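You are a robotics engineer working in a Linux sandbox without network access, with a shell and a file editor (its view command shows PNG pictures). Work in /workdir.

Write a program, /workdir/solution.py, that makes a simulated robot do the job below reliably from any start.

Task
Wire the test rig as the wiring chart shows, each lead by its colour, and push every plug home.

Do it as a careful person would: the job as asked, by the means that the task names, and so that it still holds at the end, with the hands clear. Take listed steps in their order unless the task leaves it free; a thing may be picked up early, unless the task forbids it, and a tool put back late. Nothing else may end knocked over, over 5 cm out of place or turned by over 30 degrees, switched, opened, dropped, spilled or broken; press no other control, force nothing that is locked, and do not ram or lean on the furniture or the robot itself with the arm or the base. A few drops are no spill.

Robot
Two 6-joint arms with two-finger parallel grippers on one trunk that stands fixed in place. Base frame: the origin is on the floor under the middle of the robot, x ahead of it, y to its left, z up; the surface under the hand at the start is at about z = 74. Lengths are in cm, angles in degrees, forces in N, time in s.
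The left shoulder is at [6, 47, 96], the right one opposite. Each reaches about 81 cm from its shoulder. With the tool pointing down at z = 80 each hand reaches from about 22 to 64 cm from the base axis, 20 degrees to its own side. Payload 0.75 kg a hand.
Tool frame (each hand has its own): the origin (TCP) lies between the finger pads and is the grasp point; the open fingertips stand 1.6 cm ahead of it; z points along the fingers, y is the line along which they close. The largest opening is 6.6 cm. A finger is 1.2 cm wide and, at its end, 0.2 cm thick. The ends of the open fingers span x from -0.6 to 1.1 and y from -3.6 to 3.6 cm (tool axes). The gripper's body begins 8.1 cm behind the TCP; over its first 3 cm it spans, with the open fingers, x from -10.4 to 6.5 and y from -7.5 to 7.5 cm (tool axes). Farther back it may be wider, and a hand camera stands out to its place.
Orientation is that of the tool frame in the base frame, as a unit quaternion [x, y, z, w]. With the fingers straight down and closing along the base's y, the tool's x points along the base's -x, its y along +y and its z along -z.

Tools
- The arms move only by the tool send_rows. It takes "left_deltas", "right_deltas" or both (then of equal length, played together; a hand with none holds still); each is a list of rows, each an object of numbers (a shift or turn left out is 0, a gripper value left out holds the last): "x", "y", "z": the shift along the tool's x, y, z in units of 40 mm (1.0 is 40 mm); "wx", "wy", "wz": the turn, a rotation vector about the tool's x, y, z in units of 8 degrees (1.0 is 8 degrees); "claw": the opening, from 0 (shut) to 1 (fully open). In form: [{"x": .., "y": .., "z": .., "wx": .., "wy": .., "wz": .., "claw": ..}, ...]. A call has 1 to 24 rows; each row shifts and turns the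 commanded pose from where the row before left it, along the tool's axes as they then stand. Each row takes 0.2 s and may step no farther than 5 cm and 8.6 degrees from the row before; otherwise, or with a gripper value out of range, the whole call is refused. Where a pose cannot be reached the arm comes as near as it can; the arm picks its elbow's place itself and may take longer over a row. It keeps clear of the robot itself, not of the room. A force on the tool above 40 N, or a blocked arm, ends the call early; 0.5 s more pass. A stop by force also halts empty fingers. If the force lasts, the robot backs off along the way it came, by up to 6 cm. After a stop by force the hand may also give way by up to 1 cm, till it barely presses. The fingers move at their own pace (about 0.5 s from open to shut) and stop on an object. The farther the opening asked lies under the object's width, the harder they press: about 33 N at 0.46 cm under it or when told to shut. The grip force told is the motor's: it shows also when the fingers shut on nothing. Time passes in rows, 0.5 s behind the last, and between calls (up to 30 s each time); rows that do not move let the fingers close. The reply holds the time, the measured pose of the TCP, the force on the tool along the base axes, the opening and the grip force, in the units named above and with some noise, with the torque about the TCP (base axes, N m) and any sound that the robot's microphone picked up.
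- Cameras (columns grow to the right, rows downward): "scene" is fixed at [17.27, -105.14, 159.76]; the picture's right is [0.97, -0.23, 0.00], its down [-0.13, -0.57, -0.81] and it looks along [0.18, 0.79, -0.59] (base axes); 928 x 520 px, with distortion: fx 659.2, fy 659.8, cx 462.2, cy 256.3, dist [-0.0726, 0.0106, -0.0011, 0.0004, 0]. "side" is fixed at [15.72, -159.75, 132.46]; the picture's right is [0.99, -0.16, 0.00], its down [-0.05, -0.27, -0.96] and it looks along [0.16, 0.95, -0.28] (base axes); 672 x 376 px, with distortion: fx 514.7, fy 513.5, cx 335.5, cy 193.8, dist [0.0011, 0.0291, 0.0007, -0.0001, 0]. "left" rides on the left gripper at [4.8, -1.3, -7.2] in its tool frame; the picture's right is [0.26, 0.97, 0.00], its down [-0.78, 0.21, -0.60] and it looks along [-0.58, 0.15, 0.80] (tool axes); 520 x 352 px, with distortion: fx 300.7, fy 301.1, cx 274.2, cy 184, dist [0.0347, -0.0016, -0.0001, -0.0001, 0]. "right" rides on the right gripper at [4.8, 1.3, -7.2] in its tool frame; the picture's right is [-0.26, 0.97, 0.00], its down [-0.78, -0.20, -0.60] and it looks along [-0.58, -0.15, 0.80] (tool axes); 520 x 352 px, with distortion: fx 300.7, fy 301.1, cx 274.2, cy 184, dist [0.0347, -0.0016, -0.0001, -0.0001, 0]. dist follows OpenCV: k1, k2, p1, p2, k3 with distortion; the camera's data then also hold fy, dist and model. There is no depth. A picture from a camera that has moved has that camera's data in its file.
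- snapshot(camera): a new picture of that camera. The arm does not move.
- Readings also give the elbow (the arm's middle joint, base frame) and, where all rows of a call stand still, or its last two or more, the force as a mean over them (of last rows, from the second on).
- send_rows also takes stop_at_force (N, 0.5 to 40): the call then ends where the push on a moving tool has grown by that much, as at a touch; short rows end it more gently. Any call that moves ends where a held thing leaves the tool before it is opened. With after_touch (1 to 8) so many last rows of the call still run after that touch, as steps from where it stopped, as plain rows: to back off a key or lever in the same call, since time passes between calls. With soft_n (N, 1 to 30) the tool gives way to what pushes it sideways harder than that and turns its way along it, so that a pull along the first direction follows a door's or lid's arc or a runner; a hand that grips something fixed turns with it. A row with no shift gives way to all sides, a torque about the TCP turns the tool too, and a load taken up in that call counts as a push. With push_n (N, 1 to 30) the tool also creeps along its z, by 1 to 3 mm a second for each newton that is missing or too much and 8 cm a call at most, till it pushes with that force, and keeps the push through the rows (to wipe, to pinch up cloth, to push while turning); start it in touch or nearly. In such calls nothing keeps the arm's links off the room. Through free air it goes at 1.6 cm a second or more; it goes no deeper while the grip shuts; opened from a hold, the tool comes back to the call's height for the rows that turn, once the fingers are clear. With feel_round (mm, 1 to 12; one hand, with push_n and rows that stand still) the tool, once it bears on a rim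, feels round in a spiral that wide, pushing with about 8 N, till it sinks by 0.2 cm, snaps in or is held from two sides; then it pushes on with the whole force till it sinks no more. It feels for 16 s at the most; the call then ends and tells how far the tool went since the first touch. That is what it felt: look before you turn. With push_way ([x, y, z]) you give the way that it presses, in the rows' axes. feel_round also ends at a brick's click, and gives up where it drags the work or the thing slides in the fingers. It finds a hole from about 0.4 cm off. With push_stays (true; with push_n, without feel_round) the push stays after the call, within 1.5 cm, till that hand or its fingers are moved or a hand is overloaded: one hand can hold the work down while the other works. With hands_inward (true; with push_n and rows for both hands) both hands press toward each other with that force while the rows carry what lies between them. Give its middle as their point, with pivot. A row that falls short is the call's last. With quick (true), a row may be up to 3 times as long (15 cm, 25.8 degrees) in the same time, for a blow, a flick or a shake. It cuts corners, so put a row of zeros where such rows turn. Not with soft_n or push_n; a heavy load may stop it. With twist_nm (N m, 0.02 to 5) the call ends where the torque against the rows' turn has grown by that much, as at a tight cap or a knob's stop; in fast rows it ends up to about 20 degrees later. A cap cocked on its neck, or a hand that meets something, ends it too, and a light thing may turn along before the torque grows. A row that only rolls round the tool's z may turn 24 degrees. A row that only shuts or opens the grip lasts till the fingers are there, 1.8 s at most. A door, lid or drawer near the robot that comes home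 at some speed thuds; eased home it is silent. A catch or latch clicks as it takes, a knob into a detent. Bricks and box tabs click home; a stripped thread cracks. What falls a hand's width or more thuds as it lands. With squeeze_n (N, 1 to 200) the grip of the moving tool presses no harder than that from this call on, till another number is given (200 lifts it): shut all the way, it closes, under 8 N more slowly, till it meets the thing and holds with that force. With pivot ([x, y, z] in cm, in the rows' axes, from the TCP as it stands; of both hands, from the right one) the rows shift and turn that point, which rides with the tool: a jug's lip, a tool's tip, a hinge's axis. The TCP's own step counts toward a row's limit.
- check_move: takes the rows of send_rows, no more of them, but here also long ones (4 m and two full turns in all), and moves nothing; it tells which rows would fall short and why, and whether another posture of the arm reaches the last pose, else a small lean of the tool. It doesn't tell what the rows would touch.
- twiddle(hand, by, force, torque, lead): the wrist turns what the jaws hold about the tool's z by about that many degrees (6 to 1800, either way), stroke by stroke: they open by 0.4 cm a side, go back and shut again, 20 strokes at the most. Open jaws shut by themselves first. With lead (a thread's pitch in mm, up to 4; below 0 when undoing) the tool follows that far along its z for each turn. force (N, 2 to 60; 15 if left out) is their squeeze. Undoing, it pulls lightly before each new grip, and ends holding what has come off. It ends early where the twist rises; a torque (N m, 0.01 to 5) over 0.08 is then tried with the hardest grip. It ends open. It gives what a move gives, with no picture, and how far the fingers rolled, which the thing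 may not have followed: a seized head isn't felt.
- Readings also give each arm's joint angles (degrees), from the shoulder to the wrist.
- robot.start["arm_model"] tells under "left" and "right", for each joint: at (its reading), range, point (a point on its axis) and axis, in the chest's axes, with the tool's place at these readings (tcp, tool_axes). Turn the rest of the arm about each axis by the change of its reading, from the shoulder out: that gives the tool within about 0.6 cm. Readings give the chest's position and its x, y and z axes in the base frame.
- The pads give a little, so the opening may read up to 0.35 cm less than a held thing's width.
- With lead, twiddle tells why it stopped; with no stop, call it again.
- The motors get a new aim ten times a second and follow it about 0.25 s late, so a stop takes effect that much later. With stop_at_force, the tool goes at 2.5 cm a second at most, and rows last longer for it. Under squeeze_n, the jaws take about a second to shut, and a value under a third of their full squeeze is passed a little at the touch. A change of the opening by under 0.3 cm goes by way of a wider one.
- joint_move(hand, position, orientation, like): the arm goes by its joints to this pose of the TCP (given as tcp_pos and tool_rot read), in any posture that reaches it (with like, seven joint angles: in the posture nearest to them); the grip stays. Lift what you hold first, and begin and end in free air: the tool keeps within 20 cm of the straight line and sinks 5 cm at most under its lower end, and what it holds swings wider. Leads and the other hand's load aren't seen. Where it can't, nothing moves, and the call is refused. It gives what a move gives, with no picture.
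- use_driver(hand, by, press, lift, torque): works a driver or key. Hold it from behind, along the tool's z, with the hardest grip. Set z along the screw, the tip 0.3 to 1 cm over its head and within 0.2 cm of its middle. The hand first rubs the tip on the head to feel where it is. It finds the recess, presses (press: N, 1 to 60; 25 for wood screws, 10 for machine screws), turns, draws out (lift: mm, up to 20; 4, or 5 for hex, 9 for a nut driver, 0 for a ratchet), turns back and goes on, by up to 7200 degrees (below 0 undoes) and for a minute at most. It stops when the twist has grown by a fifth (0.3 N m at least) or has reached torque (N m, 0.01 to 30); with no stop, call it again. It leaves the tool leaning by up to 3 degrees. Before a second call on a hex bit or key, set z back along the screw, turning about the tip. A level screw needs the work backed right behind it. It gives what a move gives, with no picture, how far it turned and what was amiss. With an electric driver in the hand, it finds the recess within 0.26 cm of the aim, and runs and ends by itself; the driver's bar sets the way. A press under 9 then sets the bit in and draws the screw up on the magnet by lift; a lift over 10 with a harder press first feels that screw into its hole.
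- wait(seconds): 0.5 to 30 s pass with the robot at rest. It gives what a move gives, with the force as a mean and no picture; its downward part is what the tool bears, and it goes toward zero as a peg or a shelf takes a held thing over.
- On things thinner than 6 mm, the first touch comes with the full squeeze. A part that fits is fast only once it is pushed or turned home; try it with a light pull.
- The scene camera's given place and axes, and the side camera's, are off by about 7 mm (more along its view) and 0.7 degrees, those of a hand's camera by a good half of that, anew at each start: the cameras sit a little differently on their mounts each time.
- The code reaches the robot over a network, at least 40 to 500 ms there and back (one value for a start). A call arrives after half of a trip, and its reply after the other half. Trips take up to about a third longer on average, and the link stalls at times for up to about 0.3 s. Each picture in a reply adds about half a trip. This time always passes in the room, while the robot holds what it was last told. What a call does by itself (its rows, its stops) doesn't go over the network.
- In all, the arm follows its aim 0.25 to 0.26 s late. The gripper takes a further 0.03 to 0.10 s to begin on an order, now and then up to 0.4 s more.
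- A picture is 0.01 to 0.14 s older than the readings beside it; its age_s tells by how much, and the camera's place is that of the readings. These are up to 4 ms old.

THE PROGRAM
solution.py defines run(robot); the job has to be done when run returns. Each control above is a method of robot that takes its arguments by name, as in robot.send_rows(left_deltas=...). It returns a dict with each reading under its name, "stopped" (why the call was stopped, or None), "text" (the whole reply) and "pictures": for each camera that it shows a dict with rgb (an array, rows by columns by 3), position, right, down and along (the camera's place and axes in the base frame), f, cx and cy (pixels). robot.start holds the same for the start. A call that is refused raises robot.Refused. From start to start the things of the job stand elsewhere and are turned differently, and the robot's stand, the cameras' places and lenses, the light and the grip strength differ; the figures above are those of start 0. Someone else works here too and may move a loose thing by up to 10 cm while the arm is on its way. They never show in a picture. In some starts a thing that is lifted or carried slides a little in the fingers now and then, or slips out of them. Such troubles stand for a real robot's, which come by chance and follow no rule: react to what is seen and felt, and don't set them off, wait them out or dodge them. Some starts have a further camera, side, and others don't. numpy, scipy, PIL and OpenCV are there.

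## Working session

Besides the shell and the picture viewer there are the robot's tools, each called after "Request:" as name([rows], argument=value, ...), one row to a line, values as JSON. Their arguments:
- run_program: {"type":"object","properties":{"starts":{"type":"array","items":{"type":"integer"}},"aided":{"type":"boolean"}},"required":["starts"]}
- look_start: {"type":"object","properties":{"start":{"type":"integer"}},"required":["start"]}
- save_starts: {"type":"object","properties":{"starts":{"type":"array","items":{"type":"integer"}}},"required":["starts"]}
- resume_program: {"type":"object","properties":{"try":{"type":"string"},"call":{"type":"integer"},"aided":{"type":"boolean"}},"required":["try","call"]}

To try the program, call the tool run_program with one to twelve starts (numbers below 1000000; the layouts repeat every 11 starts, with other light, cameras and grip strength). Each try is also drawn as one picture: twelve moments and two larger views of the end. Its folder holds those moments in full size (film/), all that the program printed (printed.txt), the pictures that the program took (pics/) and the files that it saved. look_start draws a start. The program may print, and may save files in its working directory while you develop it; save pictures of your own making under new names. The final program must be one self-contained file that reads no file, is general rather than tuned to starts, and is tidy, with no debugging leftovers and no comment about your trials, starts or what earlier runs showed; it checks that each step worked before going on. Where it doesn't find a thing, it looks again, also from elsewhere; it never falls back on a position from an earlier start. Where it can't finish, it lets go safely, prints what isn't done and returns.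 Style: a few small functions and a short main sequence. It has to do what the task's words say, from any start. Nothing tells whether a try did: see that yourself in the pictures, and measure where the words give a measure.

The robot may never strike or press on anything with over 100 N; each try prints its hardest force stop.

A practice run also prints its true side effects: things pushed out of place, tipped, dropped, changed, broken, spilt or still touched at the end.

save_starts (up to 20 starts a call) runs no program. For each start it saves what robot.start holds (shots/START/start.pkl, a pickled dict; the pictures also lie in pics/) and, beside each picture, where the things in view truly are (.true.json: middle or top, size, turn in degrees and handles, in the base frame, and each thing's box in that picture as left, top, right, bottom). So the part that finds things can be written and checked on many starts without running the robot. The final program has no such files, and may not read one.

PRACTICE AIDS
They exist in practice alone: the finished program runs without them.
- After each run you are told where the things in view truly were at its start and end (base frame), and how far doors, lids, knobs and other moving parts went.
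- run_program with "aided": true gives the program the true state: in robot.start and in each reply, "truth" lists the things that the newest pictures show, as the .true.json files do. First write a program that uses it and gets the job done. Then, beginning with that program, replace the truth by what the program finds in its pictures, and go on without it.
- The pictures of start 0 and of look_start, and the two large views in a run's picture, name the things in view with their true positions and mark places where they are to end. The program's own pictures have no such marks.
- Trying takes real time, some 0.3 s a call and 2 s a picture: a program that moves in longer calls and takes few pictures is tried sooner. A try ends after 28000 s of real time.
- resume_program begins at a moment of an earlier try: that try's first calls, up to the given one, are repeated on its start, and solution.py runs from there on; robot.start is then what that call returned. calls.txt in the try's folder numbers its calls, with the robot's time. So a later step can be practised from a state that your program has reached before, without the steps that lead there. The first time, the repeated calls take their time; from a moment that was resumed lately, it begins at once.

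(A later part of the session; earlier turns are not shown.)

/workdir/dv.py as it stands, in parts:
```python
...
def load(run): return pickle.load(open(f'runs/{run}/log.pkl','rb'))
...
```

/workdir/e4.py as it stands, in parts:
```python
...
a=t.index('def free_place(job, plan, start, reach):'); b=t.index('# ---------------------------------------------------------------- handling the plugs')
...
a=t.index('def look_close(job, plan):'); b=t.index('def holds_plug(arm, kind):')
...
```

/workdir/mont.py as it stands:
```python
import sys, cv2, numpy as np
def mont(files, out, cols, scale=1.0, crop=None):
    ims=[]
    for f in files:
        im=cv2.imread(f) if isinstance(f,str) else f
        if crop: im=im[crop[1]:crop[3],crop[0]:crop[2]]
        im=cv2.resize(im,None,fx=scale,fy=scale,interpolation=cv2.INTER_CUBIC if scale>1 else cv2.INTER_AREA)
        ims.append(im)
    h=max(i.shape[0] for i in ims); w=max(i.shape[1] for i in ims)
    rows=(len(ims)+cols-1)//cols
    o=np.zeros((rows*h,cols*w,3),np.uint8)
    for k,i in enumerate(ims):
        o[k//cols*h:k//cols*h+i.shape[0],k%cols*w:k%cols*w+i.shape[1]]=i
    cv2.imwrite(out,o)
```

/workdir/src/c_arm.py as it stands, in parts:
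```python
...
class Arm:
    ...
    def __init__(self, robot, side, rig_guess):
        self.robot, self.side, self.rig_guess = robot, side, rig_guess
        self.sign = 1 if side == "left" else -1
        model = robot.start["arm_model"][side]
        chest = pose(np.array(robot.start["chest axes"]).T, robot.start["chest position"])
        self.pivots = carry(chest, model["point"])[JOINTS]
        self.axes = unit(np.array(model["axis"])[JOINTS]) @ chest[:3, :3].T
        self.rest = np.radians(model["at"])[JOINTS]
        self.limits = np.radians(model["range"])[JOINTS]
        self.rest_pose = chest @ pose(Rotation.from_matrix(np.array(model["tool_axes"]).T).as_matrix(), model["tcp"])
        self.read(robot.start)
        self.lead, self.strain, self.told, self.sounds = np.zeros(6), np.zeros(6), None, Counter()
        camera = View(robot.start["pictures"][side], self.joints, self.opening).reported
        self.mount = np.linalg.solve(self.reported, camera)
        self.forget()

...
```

Request:
run_program(starts=[200,201,202,203,204,205,206,207,208,209,210,211])

```text
start 200: the program ran to its end; ended at 1132 s after 737 calls; force stops 0; side effects: none; picture: runs/030_start200/film.png
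truly, at the start (base frame, cm): red lead middle [37.4, 41.0, 74.4]; red plug middle [50.1, 45.3, 74.6], turned -82.0 degrees; red plug middle [48.7, 40.0, 74.6], turned -80.0 degrees; orange lead middle [31.5, 15.1, 74.3]; orange plug middle [43.4, 19.3, 74.6], turned -85.0 degrees; orange plug middle [43.9, 13.1, 74.6], turned -85.0 degrees; blue lead middle [40.9, 33.4, 74.4]; blue plug middle [53.4, 33.9, 74.7], turned -103.0 degrees; blue plug middle [52.6, 27.8, 74.7], turned -102.0 degrees; white lead middle [38.5, -9.0, 74.3]; white plug middle [50.4, -5.3, 74.6], turned -87.0 degrees; white plug middle [50.7, -11.5, 74.6], turned -87.0 degrees; purple lead middle [40.2, 3.0, 74.3]; purple plug middle [52.0, 7.2, 74.6], turned -85.0 degrees; purple plug middle [52.6, 1.0, 74.6], turned -85.0 degrees; green lead middle [29.4, -33.2, 74.4]
truly, at the end (base frame, cm): red lead middle [44.7, 23.8, 76.7]; red plug middle [53.8, 10.4, 77.3], turned -90.0 degrees; red plug middle [53.8, 37.3, 77.2], turned -89.0 degrees; orange lead middle [41.9, 36.4, 75.5]; orange plug middle [53.8, 41.7, 77.2], turned -90.0 degrees; orange plug middle [53.8, 30.2, 77.2], turned -90.0 degrees; blue lead middle [42.6, 16.1, 75.4]; blue plug middle [53.9, 25.8, 77.2], turned -89.0 degrees; blue plug middle [54.0, 6.0, 77.2], turned -90.0 degrees; white lead middle [42.3, 10.1, 75.6]; white plug middle [53.8, 18.3, 77.2], turned -89.0 degrees; white plug middle [53.8, 1.6, 77.3], turned -90.0 degrees; purple lead middle [41.9, -8.7, 75.5]; purple plug middle [53.7, -2.8, 77.2], turned -90.0 degrees; purple plug middle [53.8, -15.1, 77.2], turned -90.0 degrees; green lead middle [43.8, -15.0, 75.7]

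start 201: the program ran to its end; ended at 1006 s after 647 calls; force stops 0; side effects: none; picture: runs/030_start201/film.png
truly, at the start (base frame, cm): red lead middle [34.0, 35.4, 74.4]; red plug middle [42.3, 44.9, 74.6], turned -59.0 degrees; red plug middle [45.6, 39.7, 74.6], turned -58.0 degrees; orange lead middle [33.7, 14.4, 74.3]; orange plug middle [44.4, 17.5, 74.6], turned -70.0 degrees; orange plug middle [46.5, 11.7, 74.6], turned -70.0 degrees; blue lead middle [29.1, 31.9, 74.4]; blue plug middle [41.9, 33.2, 74.7], turned -97.0 degrees; blue plug middle [40.7, 27.0, 74.7], turned -99.0 degrees; white lead middle [35.6, -5.9, 74.3]; white plug middle [47.4, -1.8, 74.6], turned -86.0 degrees; white plug middle [47.9, -8.0, 74.6], turned -86.0 degrees; purple lead middle [27.2, 9.1, 74.3]; purple plug middle [39.8, 8.7, 74.6], turned -106.0 degrees; purple plug middle [38.0, 2.7, 74.6], turned -106.0 degrees; green lead middle [34.8, -21.3, 74.3]
truly, at the end (base frame, cm): red lead middle [38.8, 28.8, 75.6]; red plug middle [48.8, 42.3, 77.2], turned -89.0 degrees; red plug middle [48.8, 15.4, 77.3], turned -90.0 degrees; orange lead middle [38.3, 41.1, 75.7]; orange plug middle [48.8, 35.2, 77.2], turned -90.0 degrees; orange plug middle [48.8, 46.7, 77.3], turned -90.0 degrees; blue lead middle [37.6, 20.8, 75.4]; blue plug middle [49.0, 30.8, 77.2], turned -89.0 degrees; blue plug middle [49.0, 11.0, 77.2], turned -90.0 degrees; white lead middle [37.2, 15.1, 75.7]; white plug middle [48.7, 23.3, 77.3], turned -89.0 degrees; white plug middle [48.8, 6.6, 77.3], turned -90.0 degrees; purple lead middle [36.9, -3.7, 75.4]; purple plug middle [48.7, 2.2, 77.2], turned -90.0 degrees; purple plug middle [48.8, -10.1, 77.2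], turned -90.0 degrees; green lead middle [37.2, -9.5, 75.6]

start 202: the program ran to its end; ended at 1131 s after 726 calls; force stops 0; side effects: none; picture: runs/030_start202/film.png
truly, at the start (base frame, cm): red lead middle [28.0, 47.7, 74.3]; red plug middle [40.2, 44.9, 74.6], turned -117.0 degrees; red plug middle [37.3, 39.4, 74.6], turned -117.0 degrees; orange lead middle [27.4, 25.8, 74.4]; orange plug middle [39.0, 20.8, 74.7], turned -118.0 degrees; orange plug middle [35.1, 16.2, 74.7], turned -128.0 degrees; blue lead middle [31.0, 24.3, 74.4]; blue plug middle [40.3, 33.0, 74.7], turned -65.0 degrees; blue plug middle [43.2, 27.4, 74.7], turned -60.0 degrees; white lead middle [26.2, -9.9, 74.3]; white plug middle [36.8, -3.3, 74.6], turned -72.0 degrees; white plug middle [38.7, -9.2, 74.6], turned -72.0 degrees; purple lead middle [34.0, 3.6, 74.3]; purple plug middle [46.6, 3.7, 74.6], turned -104.0 degrees; purple plug middle [45.1, -2.3, 74.6], turned -104.0 degrees; green lead middle [35.6, -36.4, 74.3]
truly, at the end (base frame, cm): red lead middle [39.8, 28.9, 76.7]; red plug middle [48.8, 15.4, 77.3], turned -91.0 degrees; red plug middle [48.8, 42.3, 77.2], turned -89.0 degrees; orange lead middle [36.9, 41.4, 75.5]; orange plug middle [48.7, 46.7, 77.3], turned -89.0 degrees; orange plug middle [48.8, 35.2, 77.2], turned -90.0 degrees; blue lead middle [37.6, 20.9, 75.5]; blue plug middle [49.0, 30.8, 77.2], turned -89.0 degrees; blue plug middle [49.0, 11.0, 77.3], turned -91.0 degrees; white lead middle [37.2, 15.0, 75.6]; white plug middle [48.7, 23.3, 77.3], turned -89.0 degrees; white plug middle [48.8, 6.6, 77.2], turned -89.0 degrees; purple lead middle [36.9, -3.6, 75.5]; purple plug middle [48.7, 2.2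, 77.2], turned -90.0 degrees; purple plug middle [48.8, -10.1, 77.3], turned -90.0 degrees; green lead middle [37.2, -9.6, 75.6]

start 203: the program ran to its end; ended at 864 s after 587 calls; force stops 0; side effects: none; picture: runs/030_start203/film.png
truly, at the start (base frame, cm): red lead middle [27.8, 41.5, 74.3]; red plug middle [39.5, 45.8, 74.6], turned -84.0 degrees; red plug middle [40.1, 39.6, 74.6], turned -84.0 degrees; orange lead middle [27.9, 16.3, 74.5]; orange plug middle [39.0, 11.0, 75.1], turned -128.0 degrees; orange plug middle [36.9, 7.9, 74.7], turned -120.0 degrees; blue lead middle [34.4, 13.7, 74.3]; blue plug middle [46.3, 18.6, 74.7], turned -88.0 degrees; blue plug middle [46.9, 12.3, 74.7], turned -80.0 degrees; white lead middle [29.9, -5.5, 74.3]; white plug middle [42.4, -5.4, 74.6], turned -104.0 degrees; white plug middle [40.9, -11.5, 74.6], turned -104.0 degrees; purple lead middle [34.4, 3.4, 74.3]; purple plug middle [46.6, 6.2, 74.6], turned -90.0 degrees; purple plug middle [46.4, 0.0, 74.6], turned -92.0 degrees; green lead middle [31.0, -34.7, 74.3]
truly, at the end (base frame, cm): red lead middle [39.7, 23.9, 76.7]; red plug middle [48.8, 10.4, 77.3], turned -90.0 degrees; red plug middle [48.8, 37.3, 77.2], turned -89.0 degrees; orange lead middle [37.0, 36.4, 75.4]; orange plug middle [48.8, 41.7, 77.2], turned -90.0 degrees; orange plug middle [48.8, 30.2, 77.2], turned -90.0 degrees; blue lead middle [37.6, 15.8, 75.6]; blue plug middle [49.0, 25.8, 77.2], turned -90.0 degrees; blue plug middle [49.0, 6.0, 77.2], turned -90.0 degrees; white lead middle [37.2, 10.1, 75.7]; white plug middle [48.8, 18.2, 77.3], turned -89.0 degrees; white plug middle [48.7, 1.6, 77.2], turned -90.0 degrees; purple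 lead middle [36.9, -8.5, 75.4]; purple plug middle [48.7, -2.8, 77.2], turned -91.0 degrees; purple plug middle [48.7, -15.1, 77.1], turned -90.0 degrees; green lead middle [38.8, -15.0, 75.7]

start 204: the program ran to its end; ended at 1110 s after 709 calls; force stops 0; side effects: none; picture: runs/030_start204/film.png
truly, at the start (base frame, cm): red lead middle [34.5, 52.2, 74.3]; red plug middle [46.9, 50.3, 74.6], turned -113.0 degrees; red plug middle [44.4, 44.6, 74.6], turned -113.0 degrees; orange lead middle [31.5, 16.3, 74.4]; orange plug middle [42.5, 22.3, 74.6], turned -75.0 degrees; orange plug middle [44.0, 16.3, 74.6], turned -75.0 degrees; blue lead middle [35.8, 27.1, 74.3]; blue plug middle [47.2, 32.6, 74.7], turned -79.0 degrees; blue plug middle [48.4, 26.5, 74.7], turned -79.0 degrees; white lead middle [34.8, -0.8, 74.3]; white plug middle [47.1, -3.3, 74.6], turned -116.0 degrees; white plug middle [44.4, -8.9, 74.6], turned -116.0 degrees; purple lead middle [40.6, 12.4, 74.3]; purple plug middle [52.8, 9.7, 74.6], turned -117.0 degrees; purple plug middle [50.0, 4.1, 74.6], turned -117.0 degrees; green lead middle [39.3, -21.5, 74.4]
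truly, at the end (base frame, cm): red lead middle [44.7, 28.9, 76.6]; red plug middle [53.8, 15.4, 77.2], turned -90.0 degrees; red plug middle [53.8, 42.3, 77.2], turned -90.0 degrees; orange lead middle [41.9, 41.4, 75.4]; orange plug middle [53.7, 46.7, 77.2], turned -91.0 degrees; orange plug middle [53.8, 35.2, 77.2], turned -90.0 degrees; blue lead middle [42.6, 20.8, 75.7]; blue plug middle [54.0, 30.8, 77.3], turned -90.0 degrees; blue plug middle [54.0, 11.0, 77.3], turned -90.0 degrees; white lead middle [42.2, 15.2, 75.3]; white plug middle [53.8, 23.3, 77.2], turned -90.0 degrees; white plug middle [53.7, 6.6, 77.0], turned -91.0 degrees; purple lead middle [41.9, -3.8, 75.7]; purple plug middle [53.7, 2.2, 77.3], turned -89.0 degrees; purple plug middle [53.7, -10.1, 77.3], turned -90.0 degrees; green lead middle [42.2, -9.6, 75.5]

start 205: the program ran to its end; ended at 1399 s after 815 calls; force stops 0; side effects: none; picture: runs/030_start205/film.png
truly, at the start (base frame, cm): red lead middle [35.5, 49.0, 74.3]; red plug middle [48.0, 48.0, 74.6], turned -109.0 degrees; red plug middle [46.0, 42.1, 74.6], turned -109.0 degrees; orange lead middle [29.0, 13.9, 74.3]; orange plug middle [38.4, 22.8, 74.6], turned -59.0 degrees; orange plug middle [40.5, 17.3, 74.7], turned -59.0 degrees; blue lead middle [34.7, 31.8, 74.3]; blue plug middle [46.7, 36.0, 74.7], turned -85.0 degrees; blue plug middle [47.2, 29.8, 74.7], turned -85.0 degrees; white lead middle [27.4, -8.0, 74.3]; white plug middle [38.2, -1.6, 74.6], turned -74.0 degrees; white plug middle [39.9, -7.6, 74.6], turned -74.0 degrees; purple lead middle [35.0, 8.2, 74.4]; purple plug middle [47.2, 10.9, 74.6], turned -89.0 degrees; purple plug middle [47.2, 4.9, 74.6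], turned -93.0 degrees; green lead middle [35.8, -35.1, 74.3]
truly, at the end (base frame, cm): red lead middle [39.8, 28.9, 76.4]; red plug middle [48.8, 15.4, 77.2], turned -90.0 degrees; red plug middle [48.8, 42.3, 77.2], turned -90.0 degrees; orange lead middle [36.9, 41.4, 75.5]; orange plug middle [48.8, 46.7, 77.2], turned -91.0 degrees; orange plug middle [48.8, 35.2, 77.3], turned -90.0 degrees; blue lead middle [37.6, 20.8, 75.5]; blue plug middle [49.0, 30.8, 77.2], turned -90.0 degrees; blue plug middle [49.0, 11.0, 77.2], turned -90.0 degrees; white lead middle [37.2, 14.8, 75.7]; white plug middle [48.8, 23.3, 77.2], turned -90.0 degrees; white plug middle [48.8, 6.6, 77.3], turned -90.0 degrees; purple lead middle [37.0, -3.5, 75.5]; purple plug middle [48.8, 2.2, 77.3], turned -90.0 degrees; purple plug middle [48.7, -10.1, 77.3], turned -91.0 degrees; green lead middle [38.8, -10.0, 75.7]
Trouble: stopped in row 11 (right hand): the held thing left the tool; the commanded pose is now the measured one

start 206: the program ran to its end; ended at 1177 s after 706 calls; force stops 0; side effects: none; picture: runs/030_start206/film.png
truly, at the start (base frame, cm): red lead middle [27.8, 52.1, 74.3]; red plug middle [40.0, 49.2, 74.6], turned -118.0 degrees; red plug middle [37.1, 43.7, 74.6], turned -118.0 degrees; orange lead middle [33.7, 23.7, 74.3]; orange plug middle [46.3, 24.6, 74.6], turned -100.0 degrees; orange plug middle [45.1, 18.5, 74.6], turned -100.0 degrees; blue lead middle [35.0, 40.0, 74.3]; blue plug middle [47.6, 40.2, 74.7], turned -103.0 degrees; blue plug middle [46.3, 34.1, 74.7], turned -103.0 degrees; white lead middle [31.8, 2.5, 74.3]; white plug middle [43.9, -0.9, 74.6], turned -115.0 degrees; white plug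 middle [40.7, -6.1, 74.6], turned -119.0 degrees; purple lead middle [33.3, 6.4, 74.3]; purple plug middle [44.6, 11.4, 74.6], turned -84.0 degrees; purple plug middle [46.0, 5.3, 74.6], turned -82.0 degrees; green lead middle [27.9, -34.1, 74.3]
truly, at the end (base frame, cm): red lead middle [39.6, 28.8, 76.7]; red plug middle [48.7, 15.4, 77.3], turned -89.0 degrees; red plug middle [48.7, 42.3, 77.2], turned -89.0 degrees; orange lead middle [36.9, 41.5, 75.5]; orange plug middle [48.8, 46.7, 77.2], turned -90.0 degrees; orange plug middle [48.7, 35.2, 77.3], turned -90.0 degrees; blue lead middle [37.6, 21.0, 75.5]; blue plug middle [49.0, 30.8, 77.3], turned -89.0 degrees; blue plug middle [48.9, 11.0, 77.3], turned -90.0 degrees; white lead middle [37.2, 15.0, 75.7]; white plug middle [48.8, 23.3, 77.3], turned -89.0 degrees; white plug middle [48.8, 6.6, 77.3], turned -90.0 degrees; purple lead middle [36.9, -3.7, 75.4]; purple plug middle [48.7, 2.2, 77.2], turned -90.0 degrees; purple plug middle [48.8, -10.1, 77.3], turned -90.0 degrees; green lead middle [37.2, -9.6, 75.6]

start 207: the program ran to its end; ended at 1252 s after 671 calls; force stops 0; side effects: none; picture: runs/030_start207/film.png
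truly, at the start (base frame, cm): red lead middle [34.9, 32.2, 74.3]; red plug middle [44.3, 40.4, 74.6], turned -63.0 degrees; red plug middle [47.1, 34.9, 74.6], turned -63.0 degrees; orange lead middle [32.8, 8.6, 74.4]; orange plug middle [45.3, 9.5, 74.6], turned -100.0 degrees; orange plug middle [44.2, 3.3, 74.6], turned -100.0 degrees; blue lead middle [35.3, 22.4, 74.3]; blue plug middle [47.0, 27.3, 74.7], turned -82.0 degrees; blue plug middle [48.0, 21.1, 74.7], turned -82.0 degrees; white lead middle [31.5, -11.2, 74.4]; white plug middle [42.0, -4.1, 74.6], turned -69.0 degrees; white plug middle [43.8, -10.0, 74.6], turned -70.0 degrees; purple lead middle [40.4, 5.3, 74.3]; purple plug middle [52.8, 5.1, 74.6], turned -106.0 degrees; purple plug middle [51.3, -0.9, 74.6], turned -105.0 degrees; green lead middle [30.8, -37.5, 74.3]
truly, at the end (base frame, cm): red lead middle [44.8, 23.9, 76.7]; red plug middle [53.8, 10.4, 77.2], turned -90.0 degrees; red plug middle [53.7, 37.3, 77.3], turned -89.0 degrees; orange lead middle [43.1, 35.7, 75.5]; orange plug middle [53.8, 30.2, 77.3], turned -90.0 degrees; orange plug middle [53.8, 41.7, 77.1], turned -90.0 degrees; blue lead middle [42.6, 16.1, 75.4]; blue plug middle [54.0, 25.8, 77.2], turned -90.0 degrees; blue plug middle [54.0, 6.0, 77.2], turned -91.0 degrees; white lead middle [42.2, 10.1, 75.7]; white plug middle [53.8, 18.3, 77.3], turned -90.0 degrees; white plug middle [53.8, 1.6, 77.2], turned -90.0 degrees; purple lead middle [42.0, -8.5, 75.6]; purple plug middle [53.8, -2.8, 77.2], turned -90.0 degrees; purple plug middle [53.8, -15.1, 77.3], turned -91.0 degrees; green lead middle [42.2, -14.6, 75.6]

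start 208: the program ran to its end; ended at 1172 s after 723 calls; force stops 0; side effects: none; picture: runs/030_start208/film.png
truly, at the start (base frame, cm): red lead middle [37.9, 40.7, 74.3]; red plug middle [50.3, 42.6, 74.6], turned -96.0 degrees; red plug middle [49.6, 36.4, 74.6], turned -96.0 degrees; orange lead middle [36.9, 7.8, 74.5]; orange plug middle [45.3, 17.1, 74.7], turned -59.0 degrees; orange plug middle [48.7, 11.9, 74.6], turned -55.0 degrees; blue lead middle [39.7, 13.3, 74.4]; blue plug middle [48.1, 22.8, 74.7], turned -54.0 degrees; blue plug middle [51.5, 17.6, 74.7], turned -56.0 degrees; white lead middle [38.5, -15.9, 74.3]; white plug middle [47.1, -7.0, 74.6], turned -58.0 degrees; white plug middle [50.5, -12.1, 74.6], turned -58.0 degrees; purple lead middle [35.7, 6.4, 74.8]; purple plug middle [48.2, 7.0, 74.7], turned -102.0 degrees; purple plug middle [47.0, 0.8, 74.6], turned -100.0 degrees; green lead middle [36.9, -32.2, 74.3]
truly, at the end (base frame, cm): red lead middle [44.8, 23.9, 76.6]; red plug middle [53.8, 10.4, 77.2], turned -90.0 degrees; red plug middle [53.8, 37.3, 77.2], turned -90.0 degrees; orange lead middle [44.8, 30.2, 75.8]; orange plug middle [53.8, 41.7, 77.2], turned -89.0 degrees; orange plug middle [53.8, 30.2, 77.1], turned -90.0 degrees; blue lead middle [45.4, 17.6, 75.8]; blue plug middle [54.0, 25.8, 77.3], turned 90.0 degrees; blue plug middle [54.0, 6.0, 77.2], turned 89.0 degrees; white lead middle [44.1, 9.6, 75.6]; white plug middle [53.8, 1.6, 77.2], turned -91.0 degrees; white plug middle [53.8, 18.3, 77.2], turned -89.0 degrees; purple lead middle [41.9, -8.7, 75.5]; purple plug middle [53.7, -2.8, 77.2], turned -90.0 degrees; purple plug middle [53.8, -15.1, 77.2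], turned -90.0 degrees; green lead middle [42.2, -14.6, 75.6]

start 209: the program ran to its end; ended at 938 s after 623 calls; force stops 0; side effects: none; picture: runs/030_start209/film.png
truly, at the start (base frame, cm): red lead middle [36.0, 39.3, 74.3]; red plug middle [48.0, 42.7, 74.6], turned -89.0 degrees; red plug middle [48.2, 36.5, 74.6], turned -89.0 degrees; orange lead middle [35.6, 17.7, 74.7]; orange plug middle [47.8, 17.8, 74.6], turned -101.0 degrees; orange plug middle [46.6, 11.7, 74.6], turned -101.0 degrees; blue lead middle [26.2, 18.0, 74.2]; blue plug middle [36.3, 25.7, 74.7], turned -67.0 degrees; blue plug middle [38.7, 20.0, 74.7], turned -67.0 degrees; white lead middle [34.0, -6.0, 74.3]; white plug middle [46.5, -5.2, 74.6], turned -100.0 degrees; white plug middle [45.4, -11.3, 74.6], turned -100.0 degrees; purple lead middle [39.1, 7.8, 74.3]; purple plug middle [51.6, 6.4, 74.6], turned -111.0 degrees; purple plug middle [49.4, 0.6, 74.6], turned -111.0 degrees; green lead middle [36.4, -37.9, 74.3]
truly, at the end (base frame, cm): red lead middle [44.7, 23.9, 76.6]; red plug middle [53.8, 10.4, 77.2], turned -89.0 degrees; red plug middle [53.8, 37.3, 77.2], turned -89.0 degrees; orange lead middle [42.1, 36.9, 75.7]; orange plug middle [53.8, 41.7, 77.2], turned -89.0 degrees; orange plug middle [53.8, 30.2, 77.2], turned -90.0 degrees; blue lead middle [42.6, 16.0, 75.6]; blue plug middle [53.9, 25.8, 77.2], turned -89.0 degrees; blue plug middle [54.0, 6.0, 77.3], turned -90.0 degrees; white lead middle [42.2, 10.0, 75.5]; white plug middle [53.8, 18.3, 77.3], turned -89.0 degrees; white plug middle [53.7, 1.5, 77.1], turned -89.0 degrees; purple lead middle [42.0, -8.4, 75.4]; purple plug middle [53.8, -2.8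, 77.2], turned -90.0 degrees; purple plug middle [53.8, -15.1, 77.3], turned -90.0 degrees; green lead middle [43.8, -15.0, 75.7]

start 210: the program ran to its end; ended at 1653 s after 1035 calls; force stops 0; side effects: none; picture: runs/030_start210/film.png
truly, at the start (base frame, cm): red lead middle [33.1, 37.8, 74.3]; red plug middle [44.9, 42.1, 74.6], turned -85.0 degrees; red plug middle [45.5, 35.9, 74.6], turned -85.0 degrees; orange lead middle [37.8, 18.1, 74.8]; orange plug middle [50.1, 19.4, 74.6], turned -99.0 degrees; orange plug middle [49.1, 13.2, 74.6], turned -99.0 degrees; blue lead middle [29.7, 17.3, 74.3]; blue plug middle [41.8, 21.0, 74.7], turned -87.0 degrees; blue plug middle [42.1, 14.8, 74.7], turned -87.0 degrees; white lead middle [34.2, -5.6, 74.4]; white plug middle [47.0, -6.9, 74.6], turned -110.0 degrees; white plug middle [44.1, -12.5, 74.6], turned -108.0 degrees; purple lead middle [33.7, -1.0, 74.4]; purple plug middle [44.1, 6.1, 74.6], turned -73.0 degrees; purple plug middle [46.0, 0.2, 74.6], turned -72.0 degrees; green lead middle [34.9, -38.9, 74.3]
truly, at the end (base frame, cm): red lead middle [44.6, 23.9, 76.6]; red plug middle [53.7, 10.4, 77.2], turned -90.0 degrees; red plug middle [53.7, 37.3, 77.3], turned -89.0 degrees; orange lead middle [42.0, 36.2, 75.9]; orange plug middle [53.8, 41.7, 77.3], turned -90.0 degrees; orange plug middle [53.8, 30.2, 77.3], turned -90.0 degrees; blue lead middle [42.5, 16.0, 75.5]; blue plug middle [53.9, 25.8, 77.2], turned -89.0 degrees; blue plug middle [53.9, 6.0, 77.2], turned -90.0 degrees; white lead middle [42.3, 9.0, 75.6]; white plug middle [53.8, 18.3, 77.1], turned -89.0 degrees; white plug middle [53.8, 1.6, 77.3], turned -90.0 degrees; purple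 lead middle [43.1, -5.1, 75.6]; purple plug middle [53.8, -2.7, 77.1], turned -92.0 degrees; purple plug middle [53.8, -15.0, 77.2], turned -90.0 degrees; green lead middle [43.8, -15.0, 75.8]

start 211: the program ran to its end; ended at 1332 s after 774 calls; force stops 0; side effects: none; picture: runs/030_start211/film.png
truly, at the start (base frame, cm): red lead middle [37.4, 41.0, 74.4]; red plug middle [50.1, 45.3, 74.6], turned -82.0 degrees; red plug middle [48.7, 40.0, 74.6], turned -80.0 degrees; orange lead middle [31.5, 15.1, 74.3]; orange plug middle [43.4, 19.3, 74.6], turned -85.0 degrees; orange plug middle [43.9, 13.1, 74.6], turned -85.0 degrees; blue lead middle [40.9, 33.4, 74.4]; blue plug middle [53.4, 33.9, 74.7], turned -103.0 degrees; blue plug middle [52.6, 27.8, 74.7], turned -102.0 degrees; white lead middle [38.5, -9.0, 74.3]; white plug middle [50.4, -5.3, 74.6], turned -87.0 degrees; white plug middle [50.7, -11.5, 74.6], turned -87.0 degrees; purple lead middle [40.2, 3.0, 74.3]; purple plug middle [52.0, 7.2, 74.6], turned -85.0 degrees; purple plug middle [52.6, 1.0, 74.6], turned -85.0 degrees; green lead middle [29.4, -33.2, 74.4]
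truly, at the end (base frame, cm): red lead middle [44.8, 23.8, 76.7]; red plug middle [53.8, 10.4, 77.3], turned -90.0 degrees; red plug middle [53.8, 37.3, 77.3], turned -89.0 degrees; orange lead middle [41.9, 36.4, 75.5]; orange plug middle [53.8, 41.7, 77.2], turned -90.0 degrees; orange plug middle [53.8, 30.2, 77.2], turned -90.0 degrees; blue lead middle [42.6, 16.2, 75.4]; blue plug middle [54.0, 25.8, 77.2], turned -90.0 degrees; blue plug middle [53.9, 6.0, 77.2], turned -90.0 degrees; white lead middle [42.2, 10.0, 75.6]; white plug middle [53.8, 18.3, 77.2], turned -89.0 degrees; white plug middle [53.8, 1.6, 77.3], turned -90.0 degrees; purple lead middle [42.0, -8.6, 75.5]; purple plug middle [53.8, -2.7, 77.2], turned -90.0 degrees; purple plug middle [53.8, -15.1, 77.3], turned -90.0 degrees; green lead middle [43.8, -15.0, 75.8]
```

```bash
cd /workdir && cat > vf.py <<'E'
"""python vf.py RUN starts: last close-ups that show the green and yellow sockets"""
import sys,glob,os,json,cv2,numpy as np
from mont import mont
ims=[]
for s in sys.argv[2:]:
    d=f'runs/{sys.argv[1]}_start{s}'
    y0=5.0 if int(s)%11 in (3,4,6,7,8) else 0.0; x0=55.2 if int(s)%11 in (0,1,2,6,9,10) else 50.2
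    fs=sorted(glob.glob(d+'/pics/*_right.png'),key=lambda f:-int(os.path.basename(f).split('_')[0]))[:14]
    for name,y in (('gr1',-8.8),('gr2',-24.2),('ye1',-28.6),('ye2',-36.3)):
        p=np.array([x0-1.5,y0+1.6+y,77.2]); tile=np.zeros((130,130,3),np.uint8); tag='none'
        for k,f in enumerate(fs):
            c=json.load(open(f[:-4]+'.json')); v=p-c['position']; q=np.array([v@c['right'],v@c['down'],v@c['along']])
            u,w=c['f']*q[:2]/q[2]+(c['cx'],c['cy'])
            if q[2]<21 and 165<u<375 and 45<w<310:
                im=cv2.copyMakeBorder(cv2.imread(f),80,80,80,80,0); tile=im[int(w)+15:int(w)+145,int(u)+15:int(u)+145][::-1,::-1]; tag=f'-{k}'; break
        tile=cv2.resize(tile,None,fx=1.4,fy=1.4,interpolation=cv2.INTER_CUBIC); cv2.putText(tile,f'{s} {name} {tag}',(2,14),0,0.5,(255,255,0),1); ims.append(tile)
mont(ims,'v/a.png',8,1.0)
E
python vf.py 030 200 201 202 203 204 205 206 207 208 209 210 211; for d in runs/030_start*; do echo "$d: $(cat $d/printed.txt | tr '\n' ';' | cut -c1-200)"; done; head -5 runs/030_start205/calls.txt | cut -c1-250; grep -n "left the tool" runs/030_start205/calls.txt | cut -c1-300
```

```text
runs/030_start200: 
runs/030_start201: 
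runs/030_start202: 
runs/030_start203: 
runs/030_start204: 
runs/030_start205: Trouble: stopped in row 11 (right hand): the held thing left the tool; the commanded pose is now the measured one;
runs/030_start206: 
runs/030_start207: 
runs/030_start208: 
runs/030_start209: 
runs/030_start210: 
runs/030_start211: 
1 2.7 s send_rows
2 4.9 s send_rows
3 5.2 s snapshot
4 6.9 s send_rows
5 7.1 s snapshot
```

View /workdir/v/a.png

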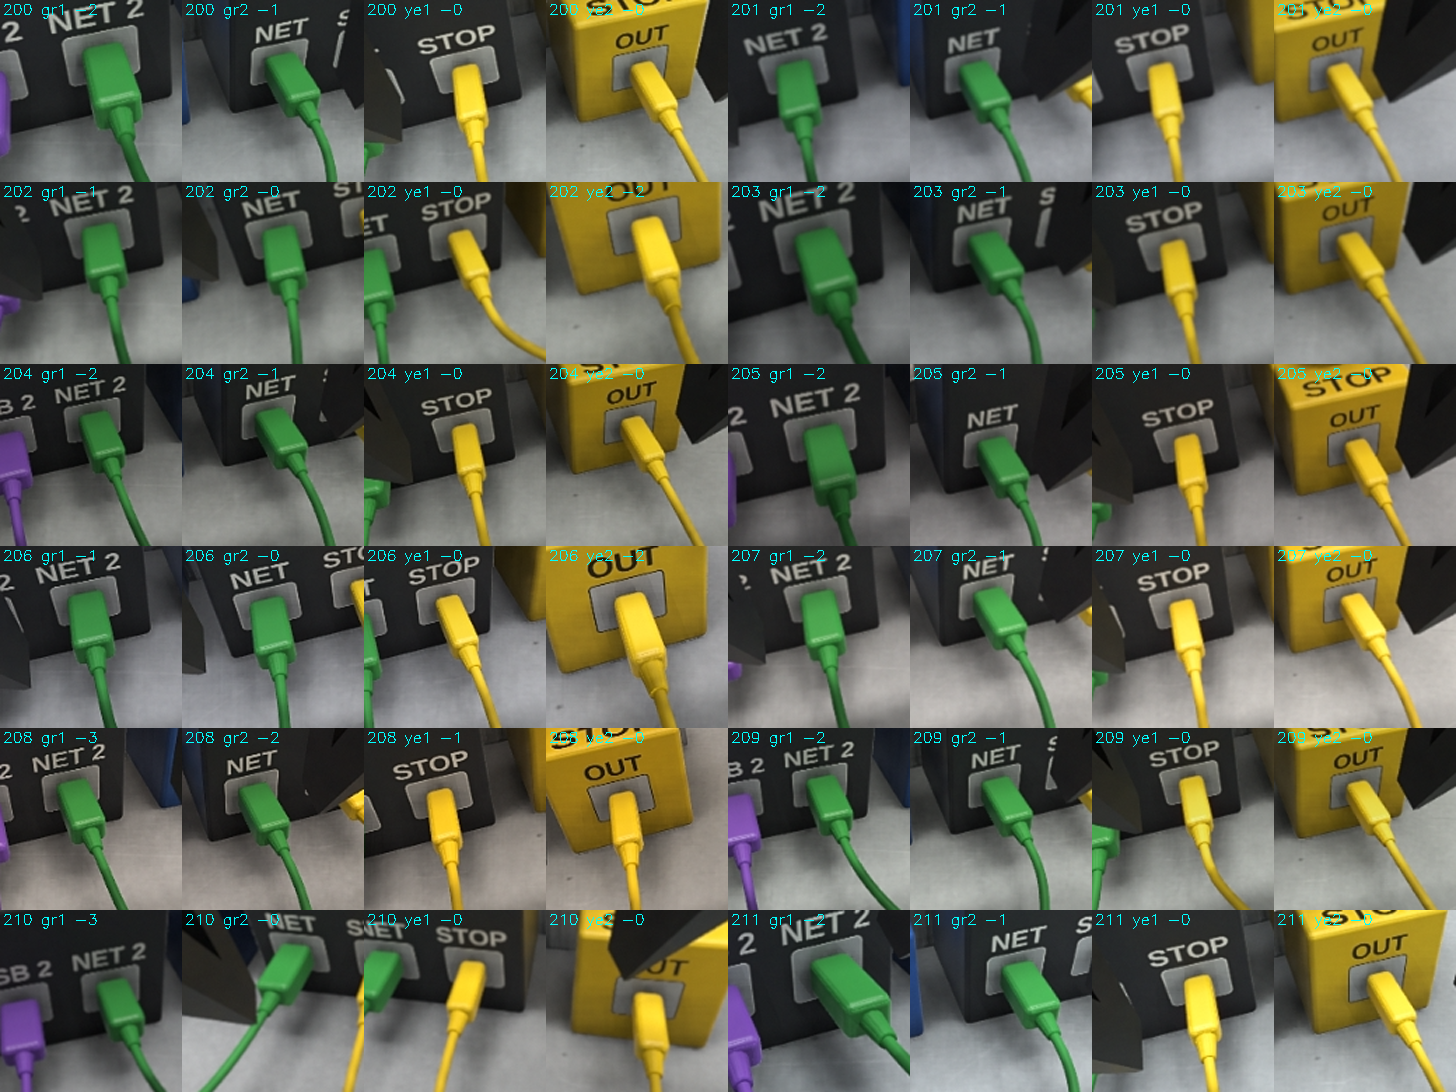

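```bash
cd /workdir && python - <<'E'
import glob,os,cv2
from mont import mont
def last(s,side,n):
    fs=sorted(glob.glob(f'runs/030_start{s}/pics/*_{side}.png'),key=lambda f:int(os.path.basename(f).split('_')[0]))[-n:]
    out=[]
    for f in fs:
        im=cv2.imread(f)[::-1,::-1].copy(); cv2.putText(im,f'{s} {os.path.basename(f)}',(4,22),0,0.7,(0,255,255),2); out.append(im)
    return out
mont(last(208,'left',6)+last(210,'right',6),'v/a.png',3,0.9)
E
grep -v "send_rows$\|snapshot$" runs/030_start205/calls.txt | head; grep -v "send_rows$\|snapshot$" runs/030_start210/calls.txt | head; ls runs/030_start205
```

```text
calls.txt
film
film.png
pics
printed.txt
solution.py
```

View /workdir/v/a.png

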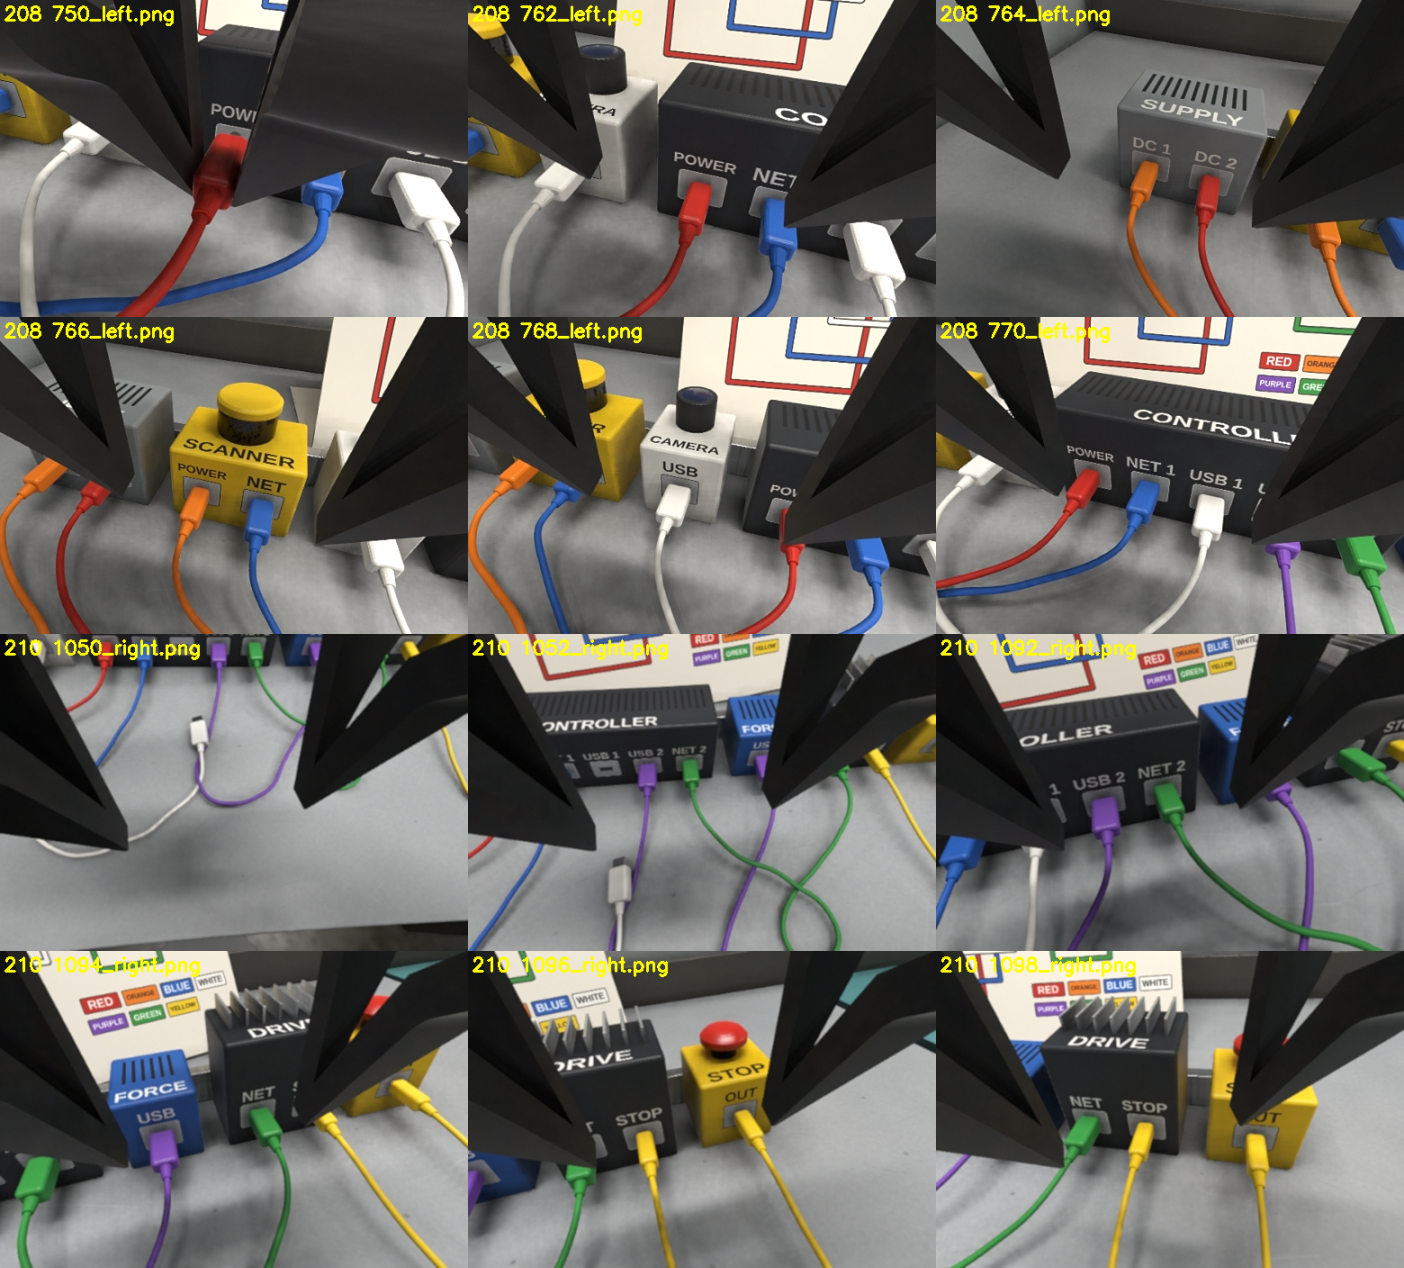

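```bash
cd /workdir && cat > sp.py <<'E'
"""python sp.py RUN_start cols scale first last step"""
import sys,glob,os,cv2
from mont import mont
fs=sorted(glob.glob(f'runs/{sys.argv[1]}/pics/*.png'),key=lambda f:int(os.path.basename(f).split('_')[0]))
a,b,st=map(int,sys.argv[4:7]); fs=[f for f in fs if a<=int(os.path.basename(f).split('_')[0])<=b and 'scene' not in f and 'side' not in f][::st]
out=[]
for f in fs:
    im=cv2.imread(f)[::-1,::-1].copy(); cv2.putText(im,os.path.basename(f)[:-4],(4,30),0,1.1,(0,255,255),2); out.append(im)
print(len(out)); mont(out,'v/a.png',int(sys.argv[2]),float(sys.argv[3]))
E
python sp.py 030_start210 6 0.5 400 1090 4
```

```text
59
```

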